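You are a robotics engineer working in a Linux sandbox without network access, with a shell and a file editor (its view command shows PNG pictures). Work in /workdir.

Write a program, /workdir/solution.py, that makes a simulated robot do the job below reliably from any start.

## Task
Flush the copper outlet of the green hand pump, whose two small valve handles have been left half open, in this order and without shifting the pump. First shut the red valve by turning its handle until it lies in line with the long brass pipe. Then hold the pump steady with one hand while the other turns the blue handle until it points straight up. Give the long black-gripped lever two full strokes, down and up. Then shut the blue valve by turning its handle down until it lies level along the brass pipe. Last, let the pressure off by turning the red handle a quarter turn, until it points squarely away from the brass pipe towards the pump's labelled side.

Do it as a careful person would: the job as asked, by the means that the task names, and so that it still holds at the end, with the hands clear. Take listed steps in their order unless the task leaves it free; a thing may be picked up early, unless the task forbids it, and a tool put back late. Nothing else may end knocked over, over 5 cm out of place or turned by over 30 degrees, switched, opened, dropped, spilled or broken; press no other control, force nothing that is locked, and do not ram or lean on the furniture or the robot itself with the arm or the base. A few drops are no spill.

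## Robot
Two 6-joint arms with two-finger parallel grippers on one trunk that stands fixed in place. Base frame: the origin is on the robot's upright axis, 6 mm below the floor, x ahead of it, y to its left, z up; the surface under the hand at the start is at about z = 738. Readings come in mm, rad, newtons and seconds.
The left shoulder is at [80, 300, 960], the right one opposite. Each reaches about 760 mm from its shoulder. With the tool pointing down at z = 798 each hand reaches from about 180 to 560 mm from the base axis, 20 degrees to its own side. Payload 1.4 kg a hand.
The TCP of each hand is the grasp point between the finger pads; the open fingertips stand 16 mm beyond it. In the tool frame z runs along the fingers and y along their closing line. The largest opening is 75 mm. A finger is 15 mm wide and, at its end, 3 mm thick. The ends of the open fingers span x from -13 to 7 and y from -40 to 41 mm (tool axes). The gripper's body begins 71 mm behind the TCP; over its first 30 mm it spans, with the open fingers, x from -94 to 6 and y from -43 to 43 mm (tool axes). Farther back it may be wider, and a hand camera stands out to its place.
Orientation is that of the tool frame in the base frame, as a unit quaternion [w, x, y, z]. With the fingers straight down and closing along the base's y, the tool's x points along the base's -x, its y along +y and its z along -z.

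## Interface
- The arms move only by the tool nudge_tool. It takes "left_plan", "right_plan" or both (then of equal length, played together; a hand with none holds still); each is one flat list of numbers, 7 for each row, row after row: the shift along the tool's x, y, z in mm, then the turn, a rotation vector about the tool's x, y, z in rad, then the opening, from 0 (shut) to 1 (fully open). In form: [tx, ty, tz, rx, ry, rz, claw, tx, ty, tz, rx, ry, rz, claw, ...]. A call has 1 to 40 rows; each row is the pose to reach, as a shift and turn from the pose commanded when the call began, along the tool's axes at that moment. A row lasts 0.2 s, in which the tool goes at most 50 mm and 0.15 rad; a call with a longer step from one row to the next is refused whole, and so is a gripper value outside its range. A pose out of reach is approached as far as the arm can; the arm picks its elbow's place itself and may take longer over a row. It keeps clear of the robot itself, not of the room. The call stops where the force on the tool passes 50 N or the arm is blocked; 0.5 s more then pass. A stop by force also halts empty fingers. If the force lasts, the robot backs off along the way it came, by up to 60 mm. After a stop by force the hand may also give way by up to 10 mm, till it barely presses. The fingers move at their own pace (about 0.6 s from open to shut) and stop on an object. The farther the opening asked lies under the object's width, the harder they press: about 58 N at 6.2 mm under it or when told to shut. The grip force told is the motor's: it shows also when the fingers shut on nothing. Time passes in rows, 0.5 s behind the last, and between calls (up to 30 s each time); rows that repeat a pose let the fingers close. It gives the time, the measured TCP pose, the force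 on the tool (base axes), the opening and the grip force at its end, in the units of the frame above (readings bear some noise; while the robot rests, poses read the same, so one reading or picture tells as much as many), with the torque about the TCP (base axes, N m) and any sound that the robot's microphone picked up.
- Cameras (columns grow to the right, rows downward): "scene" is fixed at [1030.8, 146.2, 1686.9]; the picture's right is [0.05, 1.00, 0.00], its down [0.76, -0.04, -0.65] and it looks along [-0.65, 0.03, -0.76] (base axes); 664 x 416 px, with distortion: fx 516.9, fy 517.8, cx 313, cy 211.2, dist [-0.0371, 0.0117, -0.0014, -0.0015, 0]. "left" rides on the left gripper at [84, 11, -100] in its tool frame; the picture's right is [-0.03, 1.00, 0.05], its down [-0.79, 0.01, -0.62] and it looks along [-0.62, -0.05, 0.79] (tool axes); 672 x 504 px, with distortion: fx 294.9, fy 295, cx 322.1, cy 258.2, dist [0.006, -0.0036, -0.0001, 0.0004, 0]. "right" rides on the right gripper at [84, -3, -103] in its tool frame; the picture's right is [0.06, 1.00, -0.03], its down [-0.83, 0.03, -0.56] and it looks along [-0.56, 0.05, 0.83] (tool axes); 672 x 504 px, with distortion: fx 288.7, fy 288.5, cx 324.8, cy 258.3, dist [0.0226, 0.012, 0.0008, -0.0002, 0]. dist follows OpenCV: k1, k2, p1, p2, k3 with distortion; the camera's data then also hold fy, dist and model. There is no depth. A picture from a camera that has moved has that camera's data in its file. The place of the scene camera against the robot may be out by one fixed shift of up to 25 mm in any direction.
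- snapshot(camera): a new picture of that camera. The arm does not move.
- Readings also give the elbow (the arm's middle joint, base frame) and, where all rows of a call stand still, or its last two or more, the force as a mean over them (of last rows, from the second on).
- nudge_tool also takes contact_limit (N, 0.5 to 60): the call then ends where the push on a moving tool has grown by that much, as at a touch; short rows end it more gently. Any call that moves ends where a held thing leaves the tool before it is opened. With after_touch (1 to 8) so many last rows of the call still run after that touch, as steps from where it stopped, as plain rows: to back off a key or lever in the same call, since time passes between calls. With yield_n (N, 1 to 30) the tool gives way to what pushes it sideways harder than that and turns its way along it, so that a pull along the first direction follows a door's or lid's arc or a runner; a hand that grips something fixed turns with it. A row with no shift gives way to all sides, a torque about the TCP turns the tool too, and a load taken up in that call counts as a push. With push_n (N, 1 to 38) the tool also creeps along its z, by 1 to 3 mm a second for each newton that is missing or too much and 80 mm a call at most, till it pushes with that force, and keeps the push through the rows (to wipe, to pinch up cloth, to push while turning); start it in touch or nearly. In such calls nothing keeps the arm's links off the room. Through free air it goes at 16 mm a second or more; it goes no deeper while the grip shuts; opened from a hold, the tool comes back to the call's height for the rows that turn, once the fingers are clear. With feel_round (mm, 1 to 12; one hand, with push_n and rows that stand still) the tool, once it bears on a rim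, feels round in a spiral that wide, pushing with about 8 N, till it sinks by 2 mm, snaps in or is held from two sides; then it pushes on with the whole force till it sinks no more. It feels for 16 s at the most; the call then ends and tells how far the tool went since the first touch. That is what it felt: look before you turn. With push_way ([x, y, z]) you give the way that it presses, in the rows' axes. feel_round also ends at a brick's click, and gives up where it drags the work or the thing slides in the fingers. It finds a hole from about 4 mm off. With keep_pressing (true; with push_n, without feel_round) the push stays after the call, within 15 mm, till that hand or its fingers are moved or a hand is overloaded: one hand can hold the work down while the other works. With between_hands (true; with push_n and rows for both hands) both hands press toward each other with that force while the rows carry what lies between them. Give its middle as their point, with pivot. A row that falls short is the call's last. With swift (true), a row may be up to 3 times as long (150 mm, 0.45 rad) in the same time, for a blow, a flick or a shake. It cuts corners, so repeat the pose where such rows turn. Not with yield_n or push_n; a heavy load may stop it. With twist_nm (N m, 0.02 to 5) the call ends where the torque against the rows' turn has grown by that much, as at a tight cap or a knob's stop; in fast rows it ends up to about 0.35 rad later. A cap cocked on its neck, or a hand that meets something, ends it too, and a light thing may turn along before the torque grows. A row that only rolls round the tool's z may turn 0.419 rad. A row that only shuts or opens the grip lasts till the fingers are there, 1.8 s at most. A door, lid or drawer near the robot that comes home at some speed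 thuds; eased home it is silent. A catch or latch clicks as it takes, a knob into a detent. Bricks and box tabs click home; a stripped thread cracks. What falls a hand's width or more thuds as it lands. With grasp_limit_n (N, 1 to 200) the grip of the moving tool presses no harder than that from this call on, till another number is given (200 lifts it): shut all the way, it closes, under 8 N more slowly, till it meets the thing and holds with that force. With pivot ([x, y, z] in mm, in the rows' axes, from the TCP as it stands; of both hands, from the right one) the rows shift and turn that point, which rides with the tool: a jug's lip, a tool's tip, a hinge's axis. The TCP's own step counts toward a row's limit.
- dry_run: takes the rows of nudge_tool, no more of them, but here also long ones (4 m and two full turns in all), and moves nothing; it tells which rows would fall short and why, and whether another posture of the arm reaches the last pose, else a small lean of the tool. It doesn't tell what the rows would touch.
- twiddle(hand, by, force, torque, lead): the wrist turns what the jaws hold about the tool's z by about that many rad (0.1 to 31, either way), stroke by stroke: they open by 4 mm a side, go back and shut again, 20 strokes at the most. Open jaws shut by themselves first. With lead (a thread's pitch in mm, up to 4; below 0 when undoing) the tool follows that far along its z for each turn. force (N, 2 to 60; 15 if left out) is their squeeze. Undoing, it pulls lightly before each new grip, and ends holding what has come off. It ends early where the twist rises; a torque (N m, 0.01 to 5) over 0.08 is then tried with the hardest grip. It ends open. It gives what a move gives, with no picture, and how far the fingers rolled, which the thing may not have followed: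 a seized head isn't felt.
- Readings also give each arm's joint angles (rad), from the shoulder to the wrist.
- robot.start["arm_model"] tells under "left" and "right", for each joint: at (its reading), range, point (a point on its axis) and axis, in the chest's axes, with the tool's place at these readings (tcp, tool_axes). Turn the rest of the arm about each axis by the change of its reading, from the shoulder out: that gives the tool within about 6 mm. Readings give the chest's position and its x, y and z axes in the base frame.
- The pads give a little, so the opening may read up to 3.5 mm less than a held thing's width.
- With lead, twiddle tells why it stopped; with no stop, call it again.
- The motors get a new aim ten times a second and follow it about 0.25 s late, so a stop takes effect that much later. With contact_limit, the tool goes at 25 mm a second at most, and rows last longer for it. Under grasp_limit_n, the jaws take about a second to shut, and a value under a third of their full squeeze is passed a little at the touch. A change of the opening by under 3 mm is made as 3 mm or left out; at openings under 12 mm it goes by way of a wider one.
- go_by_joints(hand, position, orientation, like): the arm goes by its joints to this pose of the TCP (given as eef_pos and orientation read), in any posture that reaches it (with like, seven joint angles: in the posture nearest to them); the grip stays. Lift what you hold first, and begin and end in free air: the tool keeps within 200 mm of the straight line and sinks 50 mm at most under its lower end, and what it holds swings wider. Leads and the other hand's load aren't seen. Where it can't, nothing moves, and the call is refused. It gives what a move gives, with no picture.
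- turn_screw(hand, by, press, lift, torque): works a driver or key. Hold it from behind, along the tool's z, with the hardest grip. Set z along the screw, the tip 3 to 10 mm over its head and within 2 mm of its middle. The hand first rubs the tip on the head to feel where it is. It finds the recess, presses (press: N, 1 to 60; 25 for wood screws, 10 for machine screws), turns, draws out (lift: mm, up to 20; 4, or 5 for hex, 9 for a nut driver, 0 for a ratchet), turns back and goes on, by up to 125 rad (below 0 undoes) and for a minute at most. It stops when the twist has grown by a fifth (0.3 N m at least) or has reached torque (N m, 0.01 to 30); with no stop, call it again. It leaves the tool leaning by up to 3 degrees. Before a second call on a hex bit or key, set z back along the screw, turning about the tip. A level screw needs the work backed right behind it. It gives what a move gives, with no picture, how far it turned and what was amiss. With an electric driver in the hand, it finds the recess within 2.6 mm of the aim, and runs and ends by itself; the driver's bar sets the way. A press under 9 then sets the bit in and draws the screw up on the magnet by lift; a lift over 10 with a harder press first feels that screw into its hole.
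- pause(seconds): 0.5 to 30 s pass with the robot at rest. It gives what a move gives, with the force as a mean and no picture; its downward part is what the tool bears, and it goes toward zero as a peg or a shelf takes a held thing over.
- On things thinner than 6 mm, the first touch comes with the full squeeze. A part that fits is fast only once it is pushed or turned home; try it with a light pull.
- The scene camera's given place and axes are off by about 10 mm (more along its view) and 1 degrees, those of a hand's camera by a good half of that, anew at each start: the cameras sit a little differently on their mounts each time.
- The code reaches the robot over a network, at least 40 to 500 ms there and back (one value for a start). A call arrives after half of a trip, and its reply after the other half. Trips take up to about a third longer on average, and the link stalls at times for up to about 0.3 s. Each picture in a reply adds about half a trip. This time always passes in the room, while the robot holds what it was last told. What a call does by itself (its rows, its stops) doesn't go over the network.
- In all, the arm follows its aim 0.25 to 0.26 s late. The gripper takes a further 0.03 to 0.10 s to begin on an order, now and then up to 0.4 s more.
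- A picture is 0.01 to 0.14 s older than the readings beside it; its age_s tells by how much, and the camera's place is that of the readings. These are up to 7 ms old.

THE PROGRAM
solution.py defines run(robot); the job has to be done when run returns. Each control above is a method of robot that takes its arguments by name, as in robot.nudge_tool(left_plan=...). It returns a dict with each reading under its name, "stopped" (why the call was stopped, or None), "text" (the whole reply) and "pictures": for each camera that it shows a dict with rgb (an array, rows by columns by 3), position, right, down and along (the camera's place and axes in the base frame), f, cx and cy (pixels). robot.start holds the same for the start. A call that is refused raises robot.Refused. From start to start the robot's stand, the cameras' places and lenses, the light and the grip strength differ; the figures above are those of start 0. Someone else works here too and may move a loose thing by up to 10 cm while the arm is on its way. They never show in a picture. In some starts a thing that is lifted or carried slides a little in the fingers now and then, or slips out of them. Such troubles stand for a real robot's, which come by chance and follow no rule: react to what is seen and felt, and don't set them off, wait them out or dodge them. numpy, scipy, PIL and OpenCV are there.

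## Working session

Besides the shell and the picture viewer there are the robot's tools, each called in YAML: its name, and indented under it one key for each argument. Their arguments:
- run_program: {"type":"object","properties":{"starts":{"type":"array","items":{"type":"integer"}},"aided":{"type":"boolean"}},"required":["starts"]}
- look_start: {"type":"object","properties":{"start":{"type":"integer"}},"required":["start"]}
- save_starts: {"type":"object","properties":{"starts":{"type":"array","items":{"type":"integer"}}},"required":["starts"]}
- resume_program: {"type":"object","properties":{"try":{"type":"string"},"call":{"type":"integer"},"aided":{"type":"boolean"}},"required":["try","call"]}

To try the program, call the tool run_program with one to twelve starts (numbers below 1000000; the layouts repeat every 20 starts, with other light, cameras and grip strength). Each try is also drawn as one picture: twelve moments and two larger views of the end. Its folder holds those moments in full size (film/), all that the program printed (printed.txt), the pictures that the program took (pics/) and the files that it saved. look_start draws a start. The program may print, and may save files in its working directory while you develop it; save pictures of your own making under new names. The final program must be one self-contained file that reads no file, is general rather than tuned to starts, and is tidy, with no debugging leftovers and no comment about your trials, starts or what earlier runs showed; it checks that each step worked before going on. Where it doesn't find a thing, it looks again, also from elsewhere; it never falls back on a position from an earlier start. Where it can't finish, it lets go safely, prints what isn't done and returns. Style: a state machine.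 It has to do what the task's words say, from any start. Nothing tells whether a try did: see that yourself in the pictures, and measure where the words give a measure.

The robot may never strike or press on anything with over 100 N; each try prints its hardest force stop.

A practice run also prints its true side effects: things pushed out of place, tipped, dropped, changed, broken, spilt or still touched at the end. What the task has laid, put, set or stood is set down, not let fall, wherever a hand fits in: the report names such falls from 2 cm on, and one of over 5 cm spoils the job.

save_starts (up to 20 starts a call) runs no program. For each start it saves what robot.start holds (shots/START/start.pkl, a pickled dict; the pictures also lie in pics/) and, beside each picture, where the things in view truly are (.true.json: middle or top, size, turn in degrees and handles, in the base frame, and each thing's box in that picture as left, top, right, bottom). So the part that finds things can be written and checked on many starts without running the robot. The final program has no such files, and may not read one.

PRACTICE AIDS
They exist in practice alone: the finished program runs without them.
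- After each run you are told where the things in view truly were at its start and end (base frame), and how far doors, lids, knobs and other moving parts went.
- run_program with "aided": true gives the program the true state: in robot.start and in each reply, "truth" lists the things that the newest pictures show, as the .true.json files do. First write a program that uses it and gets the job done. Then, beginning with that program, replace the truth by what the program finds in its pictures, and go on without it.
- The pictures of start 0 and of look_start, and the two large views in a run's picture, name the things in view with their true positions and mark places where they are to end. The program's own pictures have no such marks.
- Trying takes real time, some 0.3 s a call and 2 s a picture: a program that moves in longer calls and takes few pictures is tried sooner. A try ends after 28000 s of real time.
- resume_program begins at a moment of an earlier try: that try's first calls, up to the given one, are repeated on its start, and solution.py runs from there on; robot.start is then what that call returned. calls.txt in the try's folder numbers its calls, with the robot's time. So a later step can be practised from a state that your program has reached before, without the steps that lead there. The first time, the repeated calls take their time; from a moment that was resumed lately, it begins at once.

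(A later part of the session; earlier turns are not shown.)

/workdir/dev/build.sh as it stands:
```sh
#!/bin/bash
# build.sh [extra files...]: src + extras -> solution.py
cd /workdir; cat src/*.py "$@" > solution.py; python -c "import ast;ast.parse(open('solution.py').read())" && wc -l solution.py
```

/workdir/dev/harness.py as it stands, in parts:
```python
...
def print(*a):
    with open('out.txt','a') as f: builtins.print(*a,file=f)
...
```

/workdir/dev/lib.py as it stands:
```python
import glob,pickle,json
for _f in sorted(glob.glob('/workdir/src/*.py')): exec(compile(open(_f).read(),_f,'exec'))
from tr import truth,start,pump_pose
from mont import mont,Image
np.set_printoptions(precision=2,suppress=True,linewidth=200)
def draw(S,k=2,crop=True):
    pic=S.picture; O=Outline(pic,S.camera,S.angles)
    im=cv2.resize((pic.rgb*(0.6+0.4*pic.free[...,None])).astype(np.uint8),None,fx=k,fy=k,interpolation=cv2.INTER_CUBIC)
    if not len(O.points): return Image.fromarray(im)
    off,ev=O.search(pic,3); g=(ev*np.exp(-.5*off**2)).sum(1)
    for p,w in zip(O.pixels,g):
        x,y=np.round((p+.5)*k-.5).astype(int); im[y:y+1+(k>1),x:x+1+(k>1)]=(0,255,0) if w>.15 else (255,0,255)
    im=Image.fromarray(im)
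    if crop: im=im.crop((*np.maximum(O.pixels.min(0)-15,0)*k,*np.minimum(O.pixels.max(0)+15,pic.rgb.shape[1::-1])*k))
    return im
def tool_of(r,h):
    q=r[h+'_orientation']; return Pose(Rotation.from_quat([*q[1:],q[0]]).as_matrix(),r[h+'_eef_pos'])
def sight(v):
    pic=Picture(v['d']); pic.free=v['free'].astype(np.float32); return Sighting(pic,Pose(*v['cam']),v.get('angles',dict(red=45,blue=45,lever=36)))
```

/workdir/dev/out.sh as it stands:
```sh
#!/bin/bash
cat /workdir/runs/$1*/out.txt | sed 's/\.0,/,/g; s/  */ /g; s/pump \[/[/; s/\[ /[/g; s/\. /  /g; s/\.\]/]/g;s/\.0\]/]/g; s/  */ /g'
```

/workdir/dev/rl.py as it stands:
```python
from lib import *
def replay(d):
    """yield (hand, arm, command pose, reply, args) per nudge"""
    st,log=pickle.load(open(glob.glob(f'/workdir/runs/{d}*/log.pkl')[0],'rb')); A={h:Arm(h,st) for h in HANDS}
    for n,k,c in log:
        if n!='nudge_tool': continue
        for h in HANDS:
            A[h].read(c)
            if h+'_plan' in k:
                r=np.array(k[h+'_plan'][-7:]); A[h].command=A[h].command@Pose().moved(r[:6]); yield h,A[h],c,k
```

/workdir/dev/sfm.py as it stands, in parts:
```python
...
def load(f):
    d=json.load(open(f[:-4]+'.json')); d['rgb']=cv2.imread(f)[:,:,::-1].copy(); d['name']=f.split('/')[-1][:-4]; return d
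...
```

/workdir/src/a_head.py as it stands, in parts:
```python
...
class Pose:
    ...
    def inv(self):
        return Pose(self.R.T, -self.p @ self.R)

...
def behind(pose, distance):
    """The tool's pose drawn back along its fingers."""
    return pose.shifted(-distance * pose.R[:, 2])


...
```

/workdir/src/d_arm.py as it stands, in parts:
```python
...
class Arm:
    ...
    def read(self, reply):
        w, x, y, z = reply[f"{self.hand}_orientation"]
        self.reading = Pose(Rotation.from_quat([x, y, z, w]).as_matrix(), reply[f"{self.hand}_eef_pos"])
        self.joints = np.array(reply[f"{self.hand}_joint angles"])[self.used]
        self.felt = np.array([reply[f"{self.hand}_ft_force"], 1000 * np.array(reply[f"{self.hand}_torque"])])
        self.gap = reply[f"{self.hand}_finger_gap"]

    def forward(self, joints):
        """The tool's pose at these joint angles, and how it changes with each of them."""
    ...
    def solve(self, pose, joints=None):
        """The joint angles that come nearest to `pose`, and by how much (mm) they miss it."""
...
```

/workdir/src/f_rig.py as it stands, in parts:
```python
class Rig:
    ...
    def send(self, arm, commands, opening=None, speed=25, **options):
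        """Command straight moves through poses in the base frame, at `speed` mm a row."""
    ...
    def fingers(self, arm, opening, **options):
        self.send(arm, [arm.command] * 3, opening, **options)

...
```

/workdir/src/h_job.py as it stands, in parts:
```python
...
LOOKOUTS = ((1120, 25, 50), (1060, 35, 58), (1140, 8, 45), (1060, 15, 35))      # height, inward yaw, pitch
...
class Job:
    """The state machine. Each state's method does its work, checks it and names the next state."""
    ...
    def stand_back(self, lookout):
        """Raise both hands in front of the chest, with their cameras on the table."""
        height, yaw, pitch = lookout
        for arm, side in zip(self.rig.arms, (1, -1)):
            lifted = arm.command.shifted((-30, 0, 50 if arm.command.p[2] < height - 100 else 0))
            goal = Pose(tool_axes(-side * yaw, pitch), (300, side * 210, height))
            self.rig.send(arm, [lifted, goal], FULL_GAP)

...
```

run_program:
  starts: [0,1,2]
  aided: true

```text
start 0: the program ran to its end; ended at 324 s after 240 calls; force stops 0; side effects: none; picture: runs/010_start0/film.png
truly, at the start (base frame, mm): red release valve middle [568.0, 215.0, 902.0], turned to 45.0 degrees (shut 0.0, open 90.0); green test pump middle [634.0, 200.0, 858.0], turned -85.0 degrees; blue stub valve middle [579.0, 65.0, 927.0], turned to 45.0 degrees (shut 0.0, open 90.0); pump lever middle [672.0, 199.0, 1050.0], turned to -0.0 degrees (shut 0.0, open 36.0); narrow waste elbow middle [461.0, -205.0, 758.0], turned -25.0 degrees; cream cleaner flip lid middle [440.0, 515.0, 940.0], turned to -0.0 degrees (shut 0.0, open 150.0); wide waste elbow middle [565.0, -234.0, 761.0], turned -54.0 degrees; cream cleaner middle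 [440.0, 515.0, 837.0], turned 37.0 degrees; waste pipe adaptor middle [592.0, -339.0, 760.0], turned -85.0 degrees; swept waste bend middle [540.0, -436.0, 761.0], turned -136.0 degrees; brass blanking cap middle [590.0, 166.0, 906.0], turned -85.0 degrees; pump piston middle [662.0, 304.0, 931.0], slid to 0.0 (shut 0.0, open 39.0); swept waste tee middle [632.0, -286.0, 761.0], turned -50.0 degrees; large push-fit coupler collet middle [476.0, -531.0, 756.0], slid to -0.0 (shut 0.0, open 1.0); large push-fit coupler collar middle [491.0, -526.0, 756.0], turned to -0.0 degrees (shut 0.0, open 90.0); large push-fit coupler middle [509.0, -519.0, 756.0], turned 18.0 degrees
truly, at the end (base frame, mm): red release valve middle [560.0, 231.0, 902.0], turned to 90.0 degrees (shut 0.0, open 90.0); green test pump middle [634.0, 200.0, 858.0], turned -85.0 degrees; blue stub valve middle [579.0, 56.0, 904.0], turned to -0.0 degrees (shut 0.0, open 90.0); pump lever middle [672.0, 199.0, 1050.0], turned to -0.0 degrees (shut 0.0, open 36.0); pump gauge needle middle [565.0, 317.0, 935.0], turned to 0.0 degrees (shut 0.0, open 270.0); brass blanking cap middle [590.0, 166.0, 906.0], turned -85.0 degrees; cream cleaner flip lid middle [440.0, 515.0, 940.0], turned to -0.0 degrees (shut 0.0, open 150.0); narrow waste elbow middle [461.0, -205.0, 758.0], turned -25.0 degrees; pump piston middle [662.0, 304.0, 931.0], slid to 0.0 (shut 0.0, open 39.0); wide waste elbow middle [565.0, -234.0, 761.0], turned -54.0 degrees
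truly, parts that move: red release valve turns from 0 (shut) to 90 (open) degrees: 45 at the start, -0 to 90 on the way, 90 at the end; blue stub valve turns from 0 (shut) to 90 (open) degrees: 45 at the start, -0 to 90 on the way, -0 at the end; pump lever turns from 0 (shut) to 36 (open) degrees: -0 at the start, -0 to 36 on the way, -0 at the end; cream cleaner flip lid turns from 0 (shut) to 150 (open) degrees: -0 at the start, -0 to -0 on the way, -0 at the end; pump piston slides from 0 (shut) to 39 (open) mm: 0 at the start, 0 to 38.5 on the way, 0 at the end; large push-fit coupler collet slides from 0 (shut) to 1 (open) mm: -0 at the start, -0 to -0 on the way, -0 at the end; large push-fit coupler collar turns from 0 (shut) to 90 (open) degrees: -0 at the start, -0 to -0 on the way, -0 at the end; large push-fit coupler collar turns from 0 (shut) to 90 (open) degrees: -0 at the start, -0 to -0 on the way, -0 at the end

start 1: the program ran to its end; ended at 400 s after 254 calls; force stops 0; side effects: none; picture: runs/010_start1/film.png
truly, at the start (base frame, mm): red release valve middle [589.0, 53.0, 969.0], turned to 45.0 degrees (shut 0.0, open 90.0); green test pump middle [658.0, 31.0, 922.0], turned -89.0 degrees; blue stub valve middle [588.0, -108.0, 996.0], turned to 45.0 degrees (shut 0.0, open 90.0); pump lever middle [699.0, 27.0, 1128.0], turned to -0.0 degrees (shut 0.0, open 36.0); furniture polish can middle [482.0, -263.0, 894.0], turned -142.0 degrees; lid middle [482.0, -263.0, 989.0], turned -142.0 degrees; narrow waste elbow middle [449.0, -462.0, 815.0], turned -17.0 degrees; small clip jaw middle [666.0, 290.0, 832.0], turned to -5.0 degrees (shut -5.0, open 20.0); front right small clip lid middle [675.0, 290.0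, 839.0], turned to -0.0 degrees (shut 0.0, open 150.0); wide waste elbow middle [549.0, -427.0, 818.0], turned -58.0 degrees; front left small clip lid middle [672.0, 434.0, 839.0], turned to -0.0 degrees (shut 0.0, open 150.0); wide waste pipe middle [483.0, 596.0, 815.0], turned -89.0 degrees; back right small clip lid middle [715.0, 290.0, 839.0], turned to -0.0 degrees (shut 0.0, open 150.0); long plastic pipe middle [713.0, 363.0, 830.0], turned -89.0 degrees; back left small clip lid middle [712.0, 435.0, 839.0], turned to -0.0 degrees (shut 0.0, open 150.0); pipe clip board middle [740.0, 363.0, 816.0], turned -89.0 degrees
truly, at the end (base frame, mm): red release valve middle [581.0, 78.0, 969.0], turned to 90.0 degrees (shut 0.0, open 90.0); green test pump middle [654.0, 31.0, 922.0], turned -95.0 degrees; blue stub valve middle [570.0, -111.0, 972.0], turned to -0.0 degrees (shut 0.0, open 90.0); pump lever middle [695.0, 23.0, 1128.0], turned to -0.0 degrees (shut 0.0, open 36.0); lid middle [482.0, -263.0, 989.0], turned -142.0 degrees; furniture polish can middle [482.0, -263.0, 894.0], turned -142.0 degrees; pump gauge needle middle [603.0, 168.0, 1005.0], turned to 0.0 degrees (shut 0.0, open 270.0); brass blanking cap middle [602.0, 4.0, 973.0], turned -95.0 degrees; pump piston middle [704.0, 136.0, 1000.0], slid to 0.0 (shut 0.0, open 42.0); narrow waste elbow middle [449.0, -462.0, 815.0], turned -17.0 degrees
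truly, parts that move: red release valve turns from 0 (shut) to 90 (open) degrees: 45 at the start, 1 to 90 on the way, 90 at the end; blue stub valve turns from 0 (shut) to 90 (open) degrees: 45 at the start, -0 to 90 on the way, -0 at the end; pump lever turns from 0 (shut) to 36 (open) degrees: -0 at the start, -0 to 36 on the way, -0 at the end; small clip jaw turns from -5 (shut) to 20 (open) degrees: -5 at the start, -5 to -5 on the way, -5 at the end; front right small clip lid turns from 0 (shut) to 150 (open) degrees: -0 at the start, -0 to -0 on the way, -0 at the end; front left small clip lid turns from 0 (shut) to 150 (open) degrees: -0 at the start, -0 to -0 on the way, -0 at the end; back right small clip lid turns from 0 (shut) to 150 (open) degrees: -0 at the start, -0 to -0 on the way, -0 at the end; back left small clip lid turns from 0 (shut) to 150 (open) degrees: -0 at the start, -0 to -0 on the way, -0 at the end

start 2: the program ran to its end; ended at 298 s after 239 calls; force stops 0; side effects: none; picture: runs/010_start2/film.png
truly, at the start (base frame, mm): red release valve middle [595.0, 140.0, 876.0], turned to 45.0 degrees (shut 0.0, open 90.0); green test pump middle [658.0, 123.0, 834.0], turned -87.0 degrees; blue stub valve middle [599.0, -7.0, 901.0], turned to 45.0 degrees (shut 0.0, open 90.0); pump lever middle [696.0, 121.0, 1021.0], turned to -0.0 degrees (shut 0.0, open 36.0); narrow waste elbow middle [479.0, -295.0, 736.0], turned -15.0 degrees; lid middle [469.0, 449.0, 941.0], turned -98.0 degrees; cleaner bottle middle [469.0, 449.0, 833.0], turned -98.0 degrees; thick bleach bottle middle [523.0, -195.0, 840.0], turned 69.0 degrees; lid middle [523.0, -195.0, 954.0], turned 69.0 degrees; wide waste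 elbow middle [576.0, -298.0, 738.0], turned -56.0 degrees; waste pipe adaptor middle [598.0, -401.0, 738.0], turned -87.0 degrees; swept waste bend middle [524.0, -494.0, 739.0], turned -137.0 degrees; swept waste tee middle [639.0, -351.0, 738.0], turned -52.0 degrees; small clip jaw middle [655.0, 359.0, 751.0], turned to -5.0 degrees (shut -5.0, open 20.0); brass blanking cap middle [615.0, 92.0, 880.0], turned -87.0 degrees; front right small clip lid middle [664.0, 359.0, 757.0], turned to -0.0 degrees (shut 0.0, open 150.0)
truly, at the end (base frame, mm): red release valve middle [587.0, 156.0, 876.0], turned to 90.0 degrees (shut 0.0, open 90.0); green test pump middle [658.0, 123.0, 834.0], turned -87.0 degrees; blue stub valve middle [600.0, -16.0, 879.0], turned to -0.0 degrees (shut 0.0, open 90.0); pump lever middle [696.0, 121.0, 1021.0], turned to -0.0 degrees (shut 0.0, open 36.0); lid middle [523.0, -195.0, 954.0], turned 69.0 degrees; lid middle [469.0, 449.0, 941.0], turned -98.0 degrees; pump gauge needle middle [595.0, 240.0, 909.0], turned to 0.0 degrees (shut 0.0, open 270.0); thick bleach bottle middle [523.0, -195.0, 840.0], turned 69.0 degrees; brass blanking cap middle [615.0, 92.0, 880.0], turned -87.0 degrees; cleaner bottle middle [469.0, 449.0, 833.0], turned -98.0 degrees; pump piston middle [690.0, 224.0, 905.0], slid to 0.0 (shut 0.0, open 39.0); narrow waste elbow middle [479.0, -295.0, 736.0], turned -15.0 degrees
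truly, parts that move: red release valve turns from 0 (shut) to 90 (open) degrees: 45 at the start, -0 to 90 on the way, 90 at the end; blue stub valve turns from 0 (shut) to 90 (open) degrees: 45 at the start, -0 to 90 on the way, -0 at the end; pump lever turns from 0 (shut) to 36 (open) degrees: -0 at the start, -0 to 36 on the way, -0 at the end; small clip jaw turns from -5 (shut) to 20 (open) degrees: -5 at the start, -5 to -5 on the way, -5 at the end; front right small clip lid turns from 0 (shut) to 150 (open) degrees: -0 at the start, -0 to -0 on the way, -0 at the end; large push-fit coupler collar turns from 0 (shut) to 90 (open) degrees: 0 at the start, 0 to 0 on the way, 0 at the end; large push-fit coupler collar turns from 0 (shut) to 90 (open) degrees: 0 at the start, 0 to 0 on the way, 0 at the end; small push-fit elbow collet slides from 0 (shut) to 1 (open) mm: -0 at the start, -0 to -0 on the way, -0 at the end
```

```bash
cd /workdir && python dev/sum.py 010
```

```text
== 010_start0
 r=43.0 b=45.0 l=35.6
red0 at[0,0,0]lag4 | n14 end-6.1 true -0 ld0.8/1.4 gap14-15 z-0..1 F6 r=0.0 hold[-1,0,-1]lag3 47.3
blue0 at[0,0,0]lag7 | n11 end91.6 true 90 ld0.9/1.7 gap13-14 z-3..-1 F10 b=89.0 l=36.0
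lever0 at[-1,1,-1]lag5 | n12 end-0.7 true 0 ld2.2/5.0 gap34-45 z-2..2 F9 | n14 end39.8 true 36 ld1.4/5.0 gap34-45 z1..5 F9 | n14 end-1.0 true 0 ld2.9/7.1 gap33-45 z-2..3 F9 | n16 end40.2 true 36 ld2.1/6.4 gap33-45 z1..5 F10 hold[-1,0,-1]lag3 47.3
blue0 at[2,-1,0]lag3 | n20 end-3.9 true -0 ld0.9/1.2 gap13-15 z-0..1 F5 b=0.0
red0 at[0,0,-1]lag4 | n17 end91.9 true 90 ld0.8/1.3 gap13-16 z-4..-0 F8 r=89.0 DONE  minmatch [0.44, 168.0] [0.51, 217.0]
== 010_start1
 r=43.0 l=36.0 b=44.0
red1 at[-1,0,-1]lag5 | n15 end-2.5 true 1 ld0.8/0.8 gap16-16 z4..4 F11 r=1.0 hold[-1,-1,0]lag4 50.7
blue0 at[-1,0,-1]lag5 | n12 end92.9 true 90 ld0.9/1.6 gap14-15 z-4..-1 F11 b=88.0 l=36.0 look#89l:NONE
lever9 at[-1,3,0]lag5 | n14 end-2.0 true 0 ld4.1/7.1 gap33-45 z-3..2 F10 | n14 end39.0 true 36 ld4.2/8.0 gap33-46 z2..5 F16 | n13 end-1.3 true 0 ld4.5/7.8 gap33-46 z-3..2 F14 | n14 end38.9 true 36 ld4.9/8.2 gap33-45 z1..4 F18 hold[-2,0,-1]lag3 50.7
blue0 at[1,0,0]lag3 | n26 end-13.1 true -0 ld0.9/1.5 gap14-19 z-2..0 F5 b=1.0
red1 at[0,2,4]lag4 |NOSTOP n22 end105.1 true 90 ld0.8/1.4 gap14-17 z-4..2 F14 !!  SURPRISE r=None r=89.0 DONE  minmatch [0.43, 173.0] [0.51, 185.0]
== 010_start2
 r=44.0 l=35.6 b=44.0
red0 at[0,0,0]lag5 | n9 end-0.9 true -0 ld0.3/0.5 gap14-14 z-0..0 F6 r=0.0 hold[-2,-1,0]lag3 46.3
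blue0 at[1,0,1]lag5 | n11 end91.6 true 90 ld0.8/1.4 gap13-14 z-3..-0 F7 b=89.0 l=36.0 look#81l:NONE
lever0 at[1,1,0]lag6 | n13 end-2.7 true 0 ld2.8/6.1 gap33-45 z-2..2 F10 | n18 end40.9 true 36 ld2.5/8.5 gap33-46 z1..5 F12 | n16 end-3.3 true 0 ld3.4/7.0 gap33-45 z-3..3 F13 | n16 end40.2 true 36 ld2.2/8.1 gap33-46 z1..5 F12 hold[-2,-1,0]lag4 46.3
blue0 at[2,0,0]lag6 | n18 end-3.9 true -0 ld0.8/1.2 gap13-14 z-1..1 F8 b=0.0
red0 at[0,-2,-1]lag9 | n15 end90.5 true 90 ld0.3/0.7 gap13-14 z-3..-1 F11 r=88.0 DONE  minmatch [0.45, 141.0] [0.51, 208.0]
```

```bash
cd /workdir && dev/out.sh 010_start1 | sed -n '7,25p' | sed 's/ b 45 l 36//' | cut -c1-100; echo ...; dev/out.sh 010_start1 | tail -33 | sed 's/ b -0 l 36//' | cut -c1-100 | head -27
```

```text
 measure blue 44.0 TRUE r 45 [658, 31, 922] -89.0
look#10 left 0.46 402 [-1.4 0.4 -1.2] s 1.023
look#12 left 0.43 340 [-0.8 0.9 -3.1] s 1.023
 creep#18 [-0.6 -0.2 -0.6] [-7.4 3.2 -2.5] lag 5
 fingers 0 15.5 [1.4 0.9 4.9] 57.1 TRUE r 45 [658, 31, 922] -89.0
take red 1
 > 37.2 42.6 u 0.00 [1.4 -0.1 3.7] 15.5 [7 -3 1] tq 0.83 r 44 [658, 31, 922] -89.0
 > 35.6 40.2 u -0.27 [0.3 0.2 4.4] 15.5 [-2 2 -2] tq 0.80 r 42 [658, 31, 922] -89.0
 > 33.2 36.9 u -0.50 [-0.2 0.3 4.1] 15.5 [7 -3 1] tq 0.81 r 39 [658, 31, 922] -89.0
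 > 29.9 32.9 u -0.69 [-0.3 0.8 4.2] 15.5 [-9 4 -5] tq 0.75 r 35 [658, 31, 922] -89.0
 > 25.9 28.2 u -0.83 [-0.5 0.5 3.9] 15.5 [0 -1 -1] tq 0.76 r 31 [658, 31, 922] -89.0
 > 21.2 23.5 u -0.95 [-0.9 0.7 4 ] 15.9 [-6 0 -4] tq 0.75 r 27 [658, 31, 922] -89.0
 > 16.5 18.2 u -1.07 [-0.8 0.7 4 ] 15.9 [0 -3 -1] tq 0.82 r 22 [658, 31, 922] -89.0
 > 11.2 12.1 u -1.15 [-1 0.3 3.6] 15.9 [9 -6 4] tq 0.75 r 16 [658, 31, 922] -89.0
 > 5.1 6.3 u -1.20 [-0.8 0.4 3.6] 15.9 [8 -6 3] tq 0.73 r 10 [658, 31, 922] -89.0
 > 0.0 0.6 u -1.25 [-0.6 0.4 3.5] 15.9 [9 -7 4] tq 0.82 r 4 [658, 31, 922] -89.0
 > -2.9 -1.4 u -1.28 [-0.8 0.1 4 ] 15.9 [3 -4 -0] tq 0.73 r 2 [658, 31, 922] -89.0
 > -4.9 -1.5 u -1.36 [-0.8 0 4 ] 15.9 [5 -5 2] tq 0.76 r 2 [658, 31, 922] -89.0
 > -5.0 -2.2 u -1.53 [-1.1 -0.1 4.4] 15.9 [-8 1 -4] tq 0.79 r 2 [658, 31, 922] -89.0
...
 creep#222 [-0.3 2 4.3] [2.9 -2.3 0.4] lag 4
 fingers 0 15.5 [-0.1 -1.1 -2.7] 56.7 TRUE r 1 [657, 31, 922] -89.0
take red 1
 > 7.5 1.8 u 0.00 [0.5 0.7 1.5] 15.5 [7 -5 4] tq -0.72 r 2 [657, 31, 922] -89.0
 > 8.8 3.5 u 0.28 [2.6 1.2 1.5] 15.5 [0 -2 1] tq -0.85 r 3 [657, 31, 922] -89.0
 > 10.5 6.6 u 0.55 [3.2 0.8 1.5] 15.5 [0 0 0] tq -0.80 r 5 [657, 31, 922] -89.0
 > 13.6 10.9 u 0.74 [3.5 0.5 1.7] 15.9 [-9 5 -0] tq -0.74 r 8 [657, 31, 922] -89.0
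 > 17.9 15.5 u 0.88 [3.9 -0.1 1.5] 15.9 [-4 4 -0] tq -0.75 r 13 [657, 31, 922] -89.0
 > 22.5 20.5 u 1.00 [4.1 -0.7 1.5] 15.9 [4 -0 2] tq -0.76 r 17 [657, 31, 922] -89.0
 > 27.5 26.0 u 1.10 [4.4 -1.4 1.4] 16.3 [8 -2 4] tq -0.77 r 22 [657, 31, 922] -89.0
 > 33.0 31.8 u 1.17 [4.4 -1.7 1.4] 16.3 [-1 3 -0] tq -0.76 r 28 [657, 31, 922] -89.0
 > 38.8 38.6 u 1.23 [4.8 -2 1.2] 15.9 [-12 8 -0] tq -0.83 r 35 [657, 31, 922] -89.0
 > 45.6 45.7 u 1.24 [4.3 -3 0.5] 16.3 [12 -3 6] tq -0.81 r 42 [657, 31, 922] -89.0
 > 52.7 52.9 u 1.24 [4.4 -3.5 0.3] 15.9 [10 -3 4] tq -0.89 r 50 [657, 31, 922] -89.0
 > 59.9 60.5 u 1.23 [4.2 -3.5 0.1] 15.9 [1 1 0] tq -0.78 r 58 [657, 31, 922] -89.0
 > 67.5 68.6 u 1.20 [3.7 -3.7 -0.1] 15.5 [-7 5 -0] tq -0.68 r 67 [657, 31, 922] -89.0
 > 75.6 77.0 u 1.14 [2.5 -4.1 -1.2] 15.2 [6 -2 4] tq -0.78 r 75 [657, 31, 922] -89.0
 > 84.0 85.5 u 1.07 [1.3 -4.2 -2 ] 14.8 [-12 7 -1] tq -0.77 r 85 [657, 31, 922] -89.0
 > 90.0 90.8 u 1.00 [0.2 -3.8 -2.8] 14.4 [6 -2 5] tq -0.83 r 90 [657, 31, 922] -89.0
 > 94.3 93.9 u 0.96 [0.1 -3 -3.3] 14.8 [2 -2 1] tq -1.08 r 90 [656, 32, 922] -90.0
 > 97.4 96.4 u 0.98 [-0.3 -0.6 -3.5] 15.2 [-4 1 -1] tq -1.13 r 90 [655, 32, 922] -92.0
 > 99.9 98.7 u 1.03 [-0.2 0.3 -3.6] 15.2 [-13 5 -1] tq -1.38 r 90 [654, 31, 922] -94.0
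 > 102.2 100.4 u 1.09 [-0.5 0.4 -3.9] 15.5 [1 0 3] tq -1.31 r 90 [654, 31, 922] -94.0
 > 103.9 102.5 u 1.18 [-0.7 0.2 -3.7] 16.3 [-9 5 0] tq -1.31 r 90 [654, 31, 922] -94.0
 > 106.0 105.1 u 1.25 [-1.2 0.7 -4.1] 17.0 [8 -2 5] tq -1.30 r 90 [654, 31, 922] -95.0
turned red 90.0 False
 fingers 28 28.5 [-0.9 -0.1 -2.1] 0.1 TRUE r 90 [654, 31, 922] -95.0
```

```bash
cd /workdir/dev && cat > c4.py <<'E'
from rl import *
import sys
st,log=pickle.load(open(glob.glob(f'/workdir/runs/{sys.argv[1]}*/log.pkl')[0],'rb')); idx={c.get('time'):i+1 for i,(n,k,c) in enumerate(log)}
prev={}
for h,A,c,k in replay(sys.argv[1]):
    q=A.joints.copy(); cq,m=A.solve(A.command,q); i=idx[c['time']]
    if int(sys.argv[2])<=i<=int(sys.argv[3]): print(i,h[0],c['time'],A.gap,np.degrees(q).round(1),np.degrees(cq-q),A.reading.p-A.command.p,round(m,1),[l for l in c['text'].splitlines() if ':' not in l or 'short' in l])
E
OMP_NUM_THREADS=1 python c4.py 010_start1 11 21; OMP_NUM_THREADS=1 python c4.py 010_start1 217 224; python - <<'E'
import pickle
st,log=pickle.load(open('/workdir/runs/010_start1/log.pkl','rb')); print(st['arm_model']['left']['range'])
E
```

```text
11 l 26.2 35.9 [ 26.1  46.5  35.8  67.3 101.3  71.7] [-0.07 -0.3   1.27 -0.75 -0.18 -0.08] [ 0.14 -0.25  3.44] 0.0 []
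13 l 28.6 35.9 [ 26.   46.6  37.2  65.7 101.2  71.6] [-0.2   0.19  1.07 -1.09 -0.42 -0.24] [-1.71  0.51  6.16] 0.0 []
14 l 29.9 35.9 [ 25.7  47.7  37.4  64.5 100.7  71.2] [-0.17  0.16  0.91 -1.06 -0.26 -0.12] [-1.71  0.22  5.02] 0.0 []
15 l 31.2 35.9 [ 25.5  48.4  38.1  62.6 100.7  71.1] [-0.15  0.59  0.27 -0.48 -0.19 -0.08] [-1.6  -0.55  6.29] 0.0 []
16 l 32.4 35.9 [ 25.5  49.9  37.5  62.3 100.7  71.2] [-0.26  0.3   0.27 -0.31 -0.18 -0.28] [-1.5  -1.14  3.79] 0.0 []
17 l 33.6 35.9 [ 25.2  50.2  37.5  62.2 100.7  71.1] [-0.19  0.41  0.2  -0.65 -0.2  -0.45] [-2.66 -0.45  3.85] 0.0 []
18 l 34.8 35.9 [ 25.1  50.9  36.5  62.1 100.5  70.7] [-0.04  0.01  1.06 -1.   -0.01 -0.25] [-1.41 -0.21  4.93] 0.0 []
19 l 36.5 15.5 [ 25.2  50.7  38.   60.6 100.6  69.8] [-0.16  0.18 -0.43  0.49 -0.12  0.67] [-0.31 -0.91 -0.17] 0.0 []
20 l 37.7 15.5 [ 25.4  50.8  37.8  60.9 101.   71.4] [-0.13 -0.26 -0.21  0.74 -0.24  4.93] [-0.66  0.89 -3.42] 0.0 []
21 l 39.1 15.5 [ 25.4  50.8  37.8  60.9 101.5  73.7] [-0.32 -0.23 -0.17  0.75  0.05  5.42] [-2.27 -1.85 -4.19] 0.0 []
218 l 344.7 35.9 [ 26.3  47.7  38.3  64.8 101.8 109.7] [-0.14  1.33 -2.11  1.08 -0.04 -0.13] [-2.73 -0.54  2.2 ] 0.0 []
219 l 346.0 35.9 [ 26.1  49.1  37.3  64.6 101.8 109.6] [-0.22  1.27 -1.54  0.68 -0.13 -0.3 ] [-2.52 -0.45  3.49] 0.0 []
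220 l 347.2 35.9 [ 25.9  50.3  37.3  63.8 101.8 109.4] [-0.27  1.   -0.95 -0.04 -0.31 -0.42] [-3.34 -0.29  3.56] 0.0 []
221 l 348.6 35.9 [ 25.8  51.9  36.3  63.3 101.7 109.1] [-0.36  0.1   0.49 -1.13 -0.44 -0.39] [-3.56 -1.26  1.9 ] 0.0 []
222 l 349.7 35.9 [ 25.5  51.7  38.9  60.3 101.4 109.1] [-0.28  0.09 -0.78  0.28 -0.35 -0.46] [-1.38 -1.1  -3.27] 0.0 []
223 l 351.4 15.5 [ 25.5  51.6  38.4  60.6 101.4 108.5] [-0.28  0.14 -0.26 -0.07 -0.35  0.11] [-1.78 -0.8  -0.37] 0.0 []
224 l 352.9 15.5 [ 25.5  51.4  38.8  60.3 101.3 107.4] [ 0.03  0.21 -1.12  1.2   0.11 -4.89] [ 4.2  -1.13 -0.31] 0.0 []
[[-2.58309, 3.01942], [-1.53589, 2.05949], [0.0, 0.0], [0.03491, 3.05433], [-1.53589, 1.53589], [0.03491, 3.10669], [-2.05949, 2.05949]]
```

```bash
cd /workdir && sed -n 12,24p runs/010_start1/calls.txt | cut -c1-120; cat > dev/exp4.py <<'E'


def run(robot):
    job=Job(robot); rig=job.rig; a=rig.left; B=rig.belief
    job.stand_back(LOOKOUTS[0])
    def lag(a): return np.degrees(a.solve(a.command,a.joints)[0]-a.joints)
    def err(a,G): return G.inv()(a.reading.p)
    np.set_printoptions(precision=2)
    def show(t,G): print(t,err(a,G),lag(a)[1:4],np.degrees(a.joints)[1:4],a.felt[0])
    G=a.forward(np.radians([25,36,36.5,62,100.5,70.7])*np.array([1,1,1,1,1,1]))[0]
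    rig.send(a,[behind(G,80),behind(G,40)],speed=12); show('go',behind(G,40))
    for i in range(3): rig.send(a,[a.command]); show('  wait',behind(G,40))
    for d in (30,20,10,5,2,0):
        rig.send(a,[behind(G,d)],speed=6); show('S%d'%d,behind(G,d))
        for i in range(2): rig.send(a,[a.command]); show('  wait',behind(G,d))
    rig.fingers(a,30); show('fing',G)
    rig.fingers(a,0,grasp_limit_n=200); show('fing',G)
    for i in range(3): a.read(robot.pause(seconds=.5)); show('pause',G)
E
dev/build.sh dev/exp4.py dev/harness.py
```

```text
12 26.7 s snapshot
13 28.6 s nudge_tool
14 29.9 s nudge_tool
15 31.2 s nudge_tool
16 32.4 s nudge_tool
17 33.6 s nudge_tool
18 34.8 s nudge_tool
19 36.5 s nudge_tool
20 37.7 s nudge_tool
21 39.1 s nudge_tool
22 40.5 s nudge_tool
23 41.8 s nudge_tool
24 43.1 s nudge_tool
1143 solution.py
```

resume_program:
  try: "010_start1"
  call: 2

```text
start 1: the program ran to its end; ended at 48 s after 29 calls; force stops 0; side effects: none; picture: runs/011_start1/film.png
truly, at the start (base frame, mm): red release valve middle [589.0, 53.0, 969.0], turned to 45.0 degrees (shut 0.0, open 90.0); green test pump middle [658.0, 31.0, 922.0], turned -89.0 degrees; blue stub valve middle [588.0, -108.0, 996.0], turned to 45.0 degrees (shut 0.0, open 90.0); pump lever middle [699.0, 27.0, 1128.0], turned to -0.0 degrees (shut 0.0, open 36.0); furniture polish can middle [482.0, -263.0, 894.0], turned -142.0 degrees; lid middle [482.0, -263.0, 989.0], turned -142.0 degrees; narrow waste elbow middle [449.0, -462.0, 815.0], turned -17.0 degrees; small clip jaw middle [666.0, 290.0, 832.0], turned to -5.0 degrees (shut -5.0, open 20.0); front right small clip lid middle [675.0, 290.0, 839.0], turned to -0.0 degrees (shut 0.0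, open 150.0); wide waste elbow middle [549.0, -427.0, 818.0], turned -58.0 degrees; front left small clip lid middle [672.0, 434.0, 839.0], turned to -0.0 degrees (shut 0.0, open 150.0); wide waste pipe middle [483.0, 596.0, 815.0], turned -89.0 degrees; back right small clip lid middle [715.0, 290.0, 839.0], turned to -0.0 degrees (shut 0.0, open 150.0); long plastic pipe middle [713.0, 363.0, 830.0], turned -89.0 degrees; back left small clip lid middle [712.0, 435.0, 839.0], turned to -0.0 degrees (shut 0.0, open 150.0); pipe clip board middle [740.0, 363.0, 816.0], turned -89.0 degrees
truly, at the end (base frame, mm): red release valve middle [589.0, 53.0, 969.0], turned to 45.0 degrees (shut 0.0, open 90.0); green test pump middle [658.0, 31.0, 922.0], turned -89.0 degrees; blue stub valve middle [588.0, -108.0, 996.0], turned to 45.0 degrees (shut 0.0, open 90.0); pump lever middle [699.0, 27.0, 1128.0], turned to -0.0 degrees (shut 0.0, open 36.0); brass blanking cap middle [609.0, -1.0, 973.0], turned -89.0 degrees; pump piston middle [697.0, 140.0, 1000.0], slid to 0.0 (shut 0.0, open 42.0); lid middle [482.0, -263.0, 989.0], turned -142.0 degrees; furniture polish can middle [482.0, -263.0, 894.0], turned -142.0 degrees; front right small clip lid middle [675.0, 290.0, 839.0], turned to -0.0 degrees (shut 0.0, open 150.0); small clip jaw middle [666.0, 290.0, 832.0], turned to -5.0 degrees (shut -5.0, open 20.0); back right small clip lid middle [715.0, 290.0, 839.0], turned to -0.0 degrees (shut 0.0, open 150.0); front right large clip lid middle [767.0, 291.0, 845.0], turned to -0.0 degrees (shut 0.0, open 150.0); narrow waste elbow middle [449.0, -462.0, 815.0], turned -17.0 degrees; back right large clip lid middle [804.0, 292.0, 845.0], turned to -0.0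 degrees (shut 0.0, open 150.0)
truly, parts that move: red release valve turns from 0 (shut) to 90 (open) degrees: 45 at the start, 45 to 45 on the way, 45 at the end; blue stub valve turns from 0 (shut) to 90 (open) degrees: 45 at the start, 45 to 45 on the way, 45 at the end; pump lever turns from 0 (shut) to 36 (open) degrees: -0 at the start, -0 to -0 on the way, -0 at the end; small clip jaw turns from -5 (shut) to 20 (open) degrees: -5 at the start, -5 to -5 on the way, -5 at the end; front right small clip lid turns from 0 (shut) to 150 (open) degrees: -0 at the start, -0 to -0 on the way, -0 at the end; front left small clip lid turns from 0 (shut) to 150 (open) degrees: -0 at the start, -0 to -0 on the way, -0 at the end; back right small clip lid turns from 0 (shut) to 150 (open) degrees: -0 at the start, -0 to -0 on the way, -0 at the end; back left small clip lid turns from 0 (shut) to 150 (open) degrees: -0 at the start, -0 to -0 on the way, -0 at the end
```

```bash
cd /workdir && cat runs/011*/out.txt
```

```text
go [  0.9   -3.49 -11.6 ] [ 1.33 -0.17 -0.37] [30.19 36.73 66.92] [ 2.1 -2.5  5.2]
  wait [  0.89  -3.47 -11.46] [ 1.33 -0.16 -0.37] [30.19 36.73 66.92] [ 0.8 -1.4  1.5]
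  wait [  0.89  -3.47 -11.46] [ 1.32 -0.16 -0.37] [30.19 36.73 66.92] [ 1.1 -0.6  1.3]
  wait [  0.89  -3.47 -11.46] [ 1.32 -0.15 -0.38] [30.19 36.73 66.92] [ 0.5 -0.8  2.5]
S30 [ -0.09  -4.15 -12.5 ] [ 1.48 -0.14 -0.36] [31.   37.01 65.6 ] [-0.8 -1.9  1.1]
  wait [ -0.12  -4.21 -12.57] [ 1.48 -0.13 -0.36] [31.   37.01 65.6 ] [-0.1 -0.7  2. ]
  wait [ -0.12  -4.21 -12.57] [ 1.47 -0.12 -0.37] [31.   37.01 65.6 ] [-1.8  0.1  0.9]
S20 [ 0.44 -0.65 -9.15] [ 0.83  0.24 -1.03] [32.72 36.73 65.09] [-6.5  1.8 -4.4]
  wait [ 0.44 -0.65 -9.15] [ 0.83  0.23 -1.03] [32.72 36.73 65.09] [-5.3  1.4 -3.6]
  wait [ 0.44 -0.65 -9.15] [ 0.84  0.23 -1.03] [32.72 36.73 65.09] [-5.4  1.8 -4.4]
S10 [ -0.74  -3.66 -11.14] [ 1.14  0.24 -0.52] [33.58 36.61 63.48] [ 1.  -1.   2.3]
  wait [ -0.7   -3.6  -11.07] [ 1.13  0.25 -0.53] [33.58 36.61 63.48] [-1.  -0.3  0.7]
  wait [ -0.7   -3.6  -11.07] [ 1.13  0.26 -0.53] [33.58 36.61 63.48] [-1.3  0.1  0.7]
S5 [ 0.49 -3.21 -9.35] [ 0.85  0.49 -0.73] [34.49 36.21 63.2 ] [ 2.3 -1.4  2.6]
  wait [ 0.52 -3.13 -9.15] [ 0.74  0.49 -0.73] [34.61 36.21 63.2 ] [-3.2  0.3 -0.9]
  wait [ 0.52 -3.13 -9.15] [ 0.74  0.48 -0.72] [34.61 36.21 63.2 ] [-2.7  0.8 -0.3]
S2 [  0.16  -3.28 -10.67] [ 0.96  0.49 -0.9 ] [34.78 36.1  63.08] [-0.5  0.5  0.9]
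  wait [  0.2   -3.21 -10.6 ] [ 0.96  0.49 -0.9 ] [34.78 36.1  63.08] [-3.4  0.3 -0.8]
  wait [  0.2   -3.21 -10.6 ] [ 0.96  0.48 -0.89] [34.78 36.1  63.08] [-4.   2.1 -2.3]
S0 [ -0.16  -4.34 -11.67] [ 1.1   0.53 -0.69] [34.89 35.98 62.68] [-0.9 -1.3  0. ]
  wait [ -0.16  -4.34 -11.67] [ 0.99  0.53 -0.69] [35.01 35.98 62.68] [-1.6  0.6  0.4]
  wait [ -0.16  -4.34 -11.67] [ 0.99  0.53 -0.69] [35.01 35.98 62.68] [-1.9 -0.2  0. ]
  fingers 30 30.0 [1.68 0.93 6.19] 0.0 
fing [ 1.46 -3.48 -5.46] [ 0.42  0.29 -0.11] [35.58 36.21 62.11] [ 2.  -1.1  1.6]
  fingers 0 0.0 [-0.19  0.12 -0.6 ] 43.2 
fing [ 1.28 -3.36 -6.06] [ 0.42  0.51 -0.39] [35.58 35.98 62.4 ] [-3.7  2.1 -2.9]
pause [ 1.28 -3.36 -6.06] [ 0.42  0.51 -0.39] [35.58 35.98 62.4 ] [-4.9  1.6 -4.2]
pause [ 1.28 -3.36 -6.06] [ 0.42  0.51 -0.39] [35.58 35.98 62.4 ] [-3.4  0.7 -3.5]
pause [ 1.28 -3.36 -6.06] [ 0.42  0.51 -0.39] [35.58 35.98 62.4 ] [-3.7  0.1 -3.8]
```

```bash
cd /workdir && grep -h -A1 creep runs/010_start[02]/out.txt | grep -v '^--' | cut -c1-58 | paste - - | sed 's/  */ /g'; cat > dev/exp4.py <<'E'


def run(robot):
    job=Job(robot); rig=job.rig; a=rig.left; B=rig.belief
    job.stand_back(LOOKOUTS[0])
    def lag(a): return np.degrees(a.solve(a.command,a.joints)[0]-a.joints)
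    def err(a,G): return G.inv()(a.reading.p).round(1)
    np.set_printoptions(precision=2)
    def show(t,G): print(t,err(a,G),lag(a)[1:4],robot.log[-1][2]['time'])
    G=a.forward(np.radians([25,36,36.5,62,100.5,70.7]))[0]
    def again(): rig.send(a,[behind(G,40)],36); rig.send(a,[G],speed=6); show('go',G)
    again()
    for n in (2,3,6,12): rig.send(a,[a.command]*n); show('  still%d'%n,G)
    again(); rig.send(a,[a.command],32); show('  to32',G); rig.send(a,[a.command],28); show('  to28',G); rig.send(a,[a.command],14); show('  to14',G)
    again(); rig.send(a,[a.command],60); show('  to60',G); rig.send(a,[a.command],0); show('  to0',G)
    again(); rig.send(a,[a.command]*3,0); show('  to0x3',G)
    again(); rig.send(a,[behind(G,-.5)],0); show('  to0 moving',G)
E
dev/build.sh dev/exp4.py dev/harness.py
```

```text
 creep#18 [-0.4 0.4 -0.5] [-4.1 0.6 -1. ] lag 4	 fingers 0 14.3 [-0.5 -1.3 0.7] 58.1 TRUE r 45 b 45 l 36
 creep#48 [-1. 0.3 -1. ] [-7.9 -0.6 -1.2] lag 3	 fingers 0 47.3 [-0.7 -0.4 1.1] 18.0 TRUE r -0 b 45 l 36
 creep#62 [ 0.2 0.4 -0.2] [-1.2 0.2 2.1] lag 7	 fingers 0 13.9 [ 0.3 -1.2 -0.2] 57.7 TRUE r 0 b 45 l 36 
 creep#94 [-1.1 1. -1.1] [-9.2 0.8 0.5] lag 5	 fingers 45 44.9 [ 0.6 -0.4 -0.2] 0.1 TRUE r 0 b 90 l 36 
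 creep#165 [-1.4 -0.2 -0.9] [-5.7 0.3 0.5] lag 3	 fingers 0 47.3 [-0.2 -0.6 0.8] 18.2 TRUE r 0 b 90 l 36 
 creep#176 [ 1.9 -0.9 -0.3] [-6.1 -5. 0.3] lag 3	 fingers 0 13.3 [-2.5 1. 0.1] 57.6 TRUE r 0 b 90 l 36 
 creep#215 [-0.4 0. -0.6] [0.1 0. 0.8] lag 4	 fingers 0 14.3 [-0.1 -1.2 0.1] 58.4 TRUE r 0 b -0 l 36 
 creep#18 [ 0.4 -0. 0.1] [-5.3 1.2 0.5] lag 5	 fingers 0 14.2 [-0.2 -0.7 -0.1] 59.0 TRUE r 45 b 45 l 36
 creep#43 [-2.4 -0.8 0.1] [-5.3 -0.8 0.9] lag 3	 fingers 0 46.3 [-0.2 0.9 -0.1] 17.8 TRUE r 0 b 45 l 36 
 creep#55 [ 0.7 -0.1 0.7] [-6.7 -4. 1.5] lag 5	 fingers 0 13.8 [-0.4 1.1 0. ] 58.4 TRUE r 0 b 45 l 36 
 creep#88 [ 0.7 1.3 -0.3] [-5.7 2.1 -2.1] lag 6	 fingers 45 44.5 [-0.1 -0.3 1.1] 0.0 TRUE r 0 b 90 l 36 
 creep#166 [-1.6 -0.8 -0.3] [-5.4 0. 1.3] lag 4	 fingers 0 46.3 [-0.2 1.1 1. ] 18.4 TRUE r 0 b 90 l 36 
 creep#178 [2.4 0.1 0. ] [-1.8 -0.2 0.3] lag 6	 fingers 0 12.9 [ 0.1 0.5 -0.1] 58.9 TRUE r 0 b 90 l 36 
 creep#216 [ 0.4 -1.5 -1. ] [ 3.3 -1.1 1.4] lag 9	 fingers 0 14.2 [-0. 1.1 0.5] 59.3 TRUE r 0 b -0 l 36 
1142 solution.py
```

run_program:
  starts: [1]
  aided: true

```text
start 1: the program ran to its end; ended at 46 s after 23 calls; force stops 0; side effects: none; picture: runs/012_start1/film.png
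truly, at the start (base frame, mm): red release valve middle [589.0, 53.0, 969.0], turned to 45.0 degrees (shut 0.0, open 90.0); green test pump middle [658.0, 31.0, 922.0], turned -89.0 degrees; blue stub valve middle [588.0, -108.0, 996.0], turned to 45.0 degrees (shut 0.0, open 90.0); pump lever middle [699.0, 27.0, 1128.0], turned to -0.0 degrees (shut 0.0, open 36.0); furniture polish can middle [482.0, -263.0, 894.0], turned -142.0 degrees; lid middle [482.0, -263.0, 989.0], turned -142.0 degrees; narrow waste elbow middle [449.0, -462.0, 815.0], turned -17.0 degrees; small clip jaw middle [666.0, 290.0, 832.0], turned to -5.0 degrees (shut -5.0, open 20.0); front right small clip lid middle [675.0, 290.0, 839.0], turned to -0.0 degrees (shut 0.0, open 150.0); wide waste elbow middle [549.0, -427.0, 818.0], turned -58.0 degrees; front left small clip lid middle [672.0, 434.0, 839.0], turned to -0.0 degrees (shut 0.0, open 150.0); wide waste pipe middle [483.0, 596.0, 815.0], turned -89.0 degrees; back right small clip lid middle [715.0, 290.0, 839.0], turned to -0.0 degrees (shut 0.0, open 150.0); long plastic pipe middle [713.0, 363.0, 830.0], turned -89.0 degrees; back left small clip lid middle [712.0, 435.0, 839.0], turned to -0.0 degrees (shut 0.0, open 150.0); pipe clip board middle [740.0, 363.0, 816.0], turned -89.0 degrees
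truly, at the end (base frame, mm): red release valve middle [589.0, 53.0, 969.0], turned to 45.0 degrees (shut 0.0, open 90.0); green test pump middle [658.0, 31.0, 922.0], turned -89.0 degrees; blue stub valve middle [588.0, -108.0, 996.0], turned to 45.0 degrees (shut 0.0, open 90.0); pump lever middle [699.0, 27.0, 1128.0], turned to -0.0 degrees (shut 0.0, open 36.0); brass blanking cap middle [609.0, -1.0, 973.0], turned -89.0 degrees; pump piston middle [697.0, 140.0, 1000.0], slid to 0.0 (shut 0.0, open 42.0); lid middle [482.0, -263.0, 989.0], turned -142.0 degrees; furniture polish can middle [482.0, -263.0, 894.0], turned -142.0 degrees; front right small clip lid middle [675.0, 290.0, 839.0], turned to -0.0 degrees (shut 0.0, open 150.0); small clip jaw middle [666.0, 290.0, 832.0], turned to -5.0 degrees (shut -5.0, open 20.0); back right small clip lid middle [715.0, 290.0, 839.0], turned to -0.0 degrees (shut 0.0, open 150.0); front right large clip lid middle [767.0, 291.0, 845.0], turned to -0.0 degrees (shut 0.0, open 150.0); narrow waste elbow middle [449.0, -462.0, 815.0], turned -17.0 degrees; back right large clip lid middle [804.0, 292.0, 845.0], turned to -0.0 degrees (shut 0.0, open 150.0)
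truly, parts that move: red release valve turns from 0 (shut) to 90 (open) degrees: 45 at the start, 45 to 45 on the way, 45 at the end; blue stub valve turns from 0 (shut) to 90 (open) degrees: 45 at the start, 45 to 45 on the way, 45 at the end; pump lever turns from 0 (shut) to 36 (open) degrees: -0 at the start, -0 to -0 on the way, -0 at the end; small clip jaw turns from -5 (shut) to 20 (open) degrees: -5 at the start, -5 to -5 on the way, -5 at the end; front right small clip lid turns from 0 (shut) to 150 (open) degrees: -0 at the start, -0 to -0 on the way, -0 at the end; front left small clip lid turns from 0 (shut) to 150 (open) degrees: -0 at the start, -0 to -0 on the way, -0 at the end; back right small clip lid turns from 0 (shut) to 150 (open) degrees: -0 at the start, -0 to -0 on the way, -0 at the end; back left small clip lid turns from 0 (shut) to 150 (open) degrees: -0 at the start, -0 to -0 on the way, -0 at the end
```

```bash
cd /workdir && cat runs/012*/out.txt
```

```text
go [-0.5 -2.5 -7.2] [ 0.59  0.4  -0.51] 12.0
  still2 [-0.5 -2.5 -7.2] [ 0.59  0.4  -0.51] 13.4
  still3 [-0.5 -2.5 -7.2] [ 0.6   0.39 -0.5 ] 14.9
  still6 [-0.5 -2.5 -7.2] [ 0.6   0.39 -0.5 ] 17.0
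  still12 [-0.5 -2.5 -7.2] [ 0.6   0.39 -0.5 ] 20.3
go [ 1.7  0.8 -5.3] [ 0.81 -0.62 -0.4 ] 24.1
  to32 [ 1.6  0.9 -4.6] [ 0.7  -0.5  -0.41] 25.6
  to28 [ 1.7  0.9 -3.9] [ 0.58 -0.49 -0.41] 27.0
  to14 [ 2.   1.1 -3.5] [ 0.58 -0.38 -0.41] 28.3
go [ 1.9  2.3 -2.9] [ 0.47 -0.27 -0.69] 32.0
  to60 [ 1.8  0.4 -1.4] [ 0.47 -0.67  0.17] 33.4
  to0 [ 0.6 -1.5 -3.3] [ 0.29  0.03 -0.12] 34.9
go [-0.1 -2.2 -6.9] [ 0.19  1.21 -1.2 ] 38.5
  to0x3 [ 1.1 -1.2 -3.8] [-0.32  1.38 -1.31] 40.6
go [ 1.6 -0.1 -4.1] [ 0.31  0.12 -0.68] 44.4
  to0 moving [ 1.3  0.1 -3.7] [ 0.38  0.14 -0.66] 45.7
```

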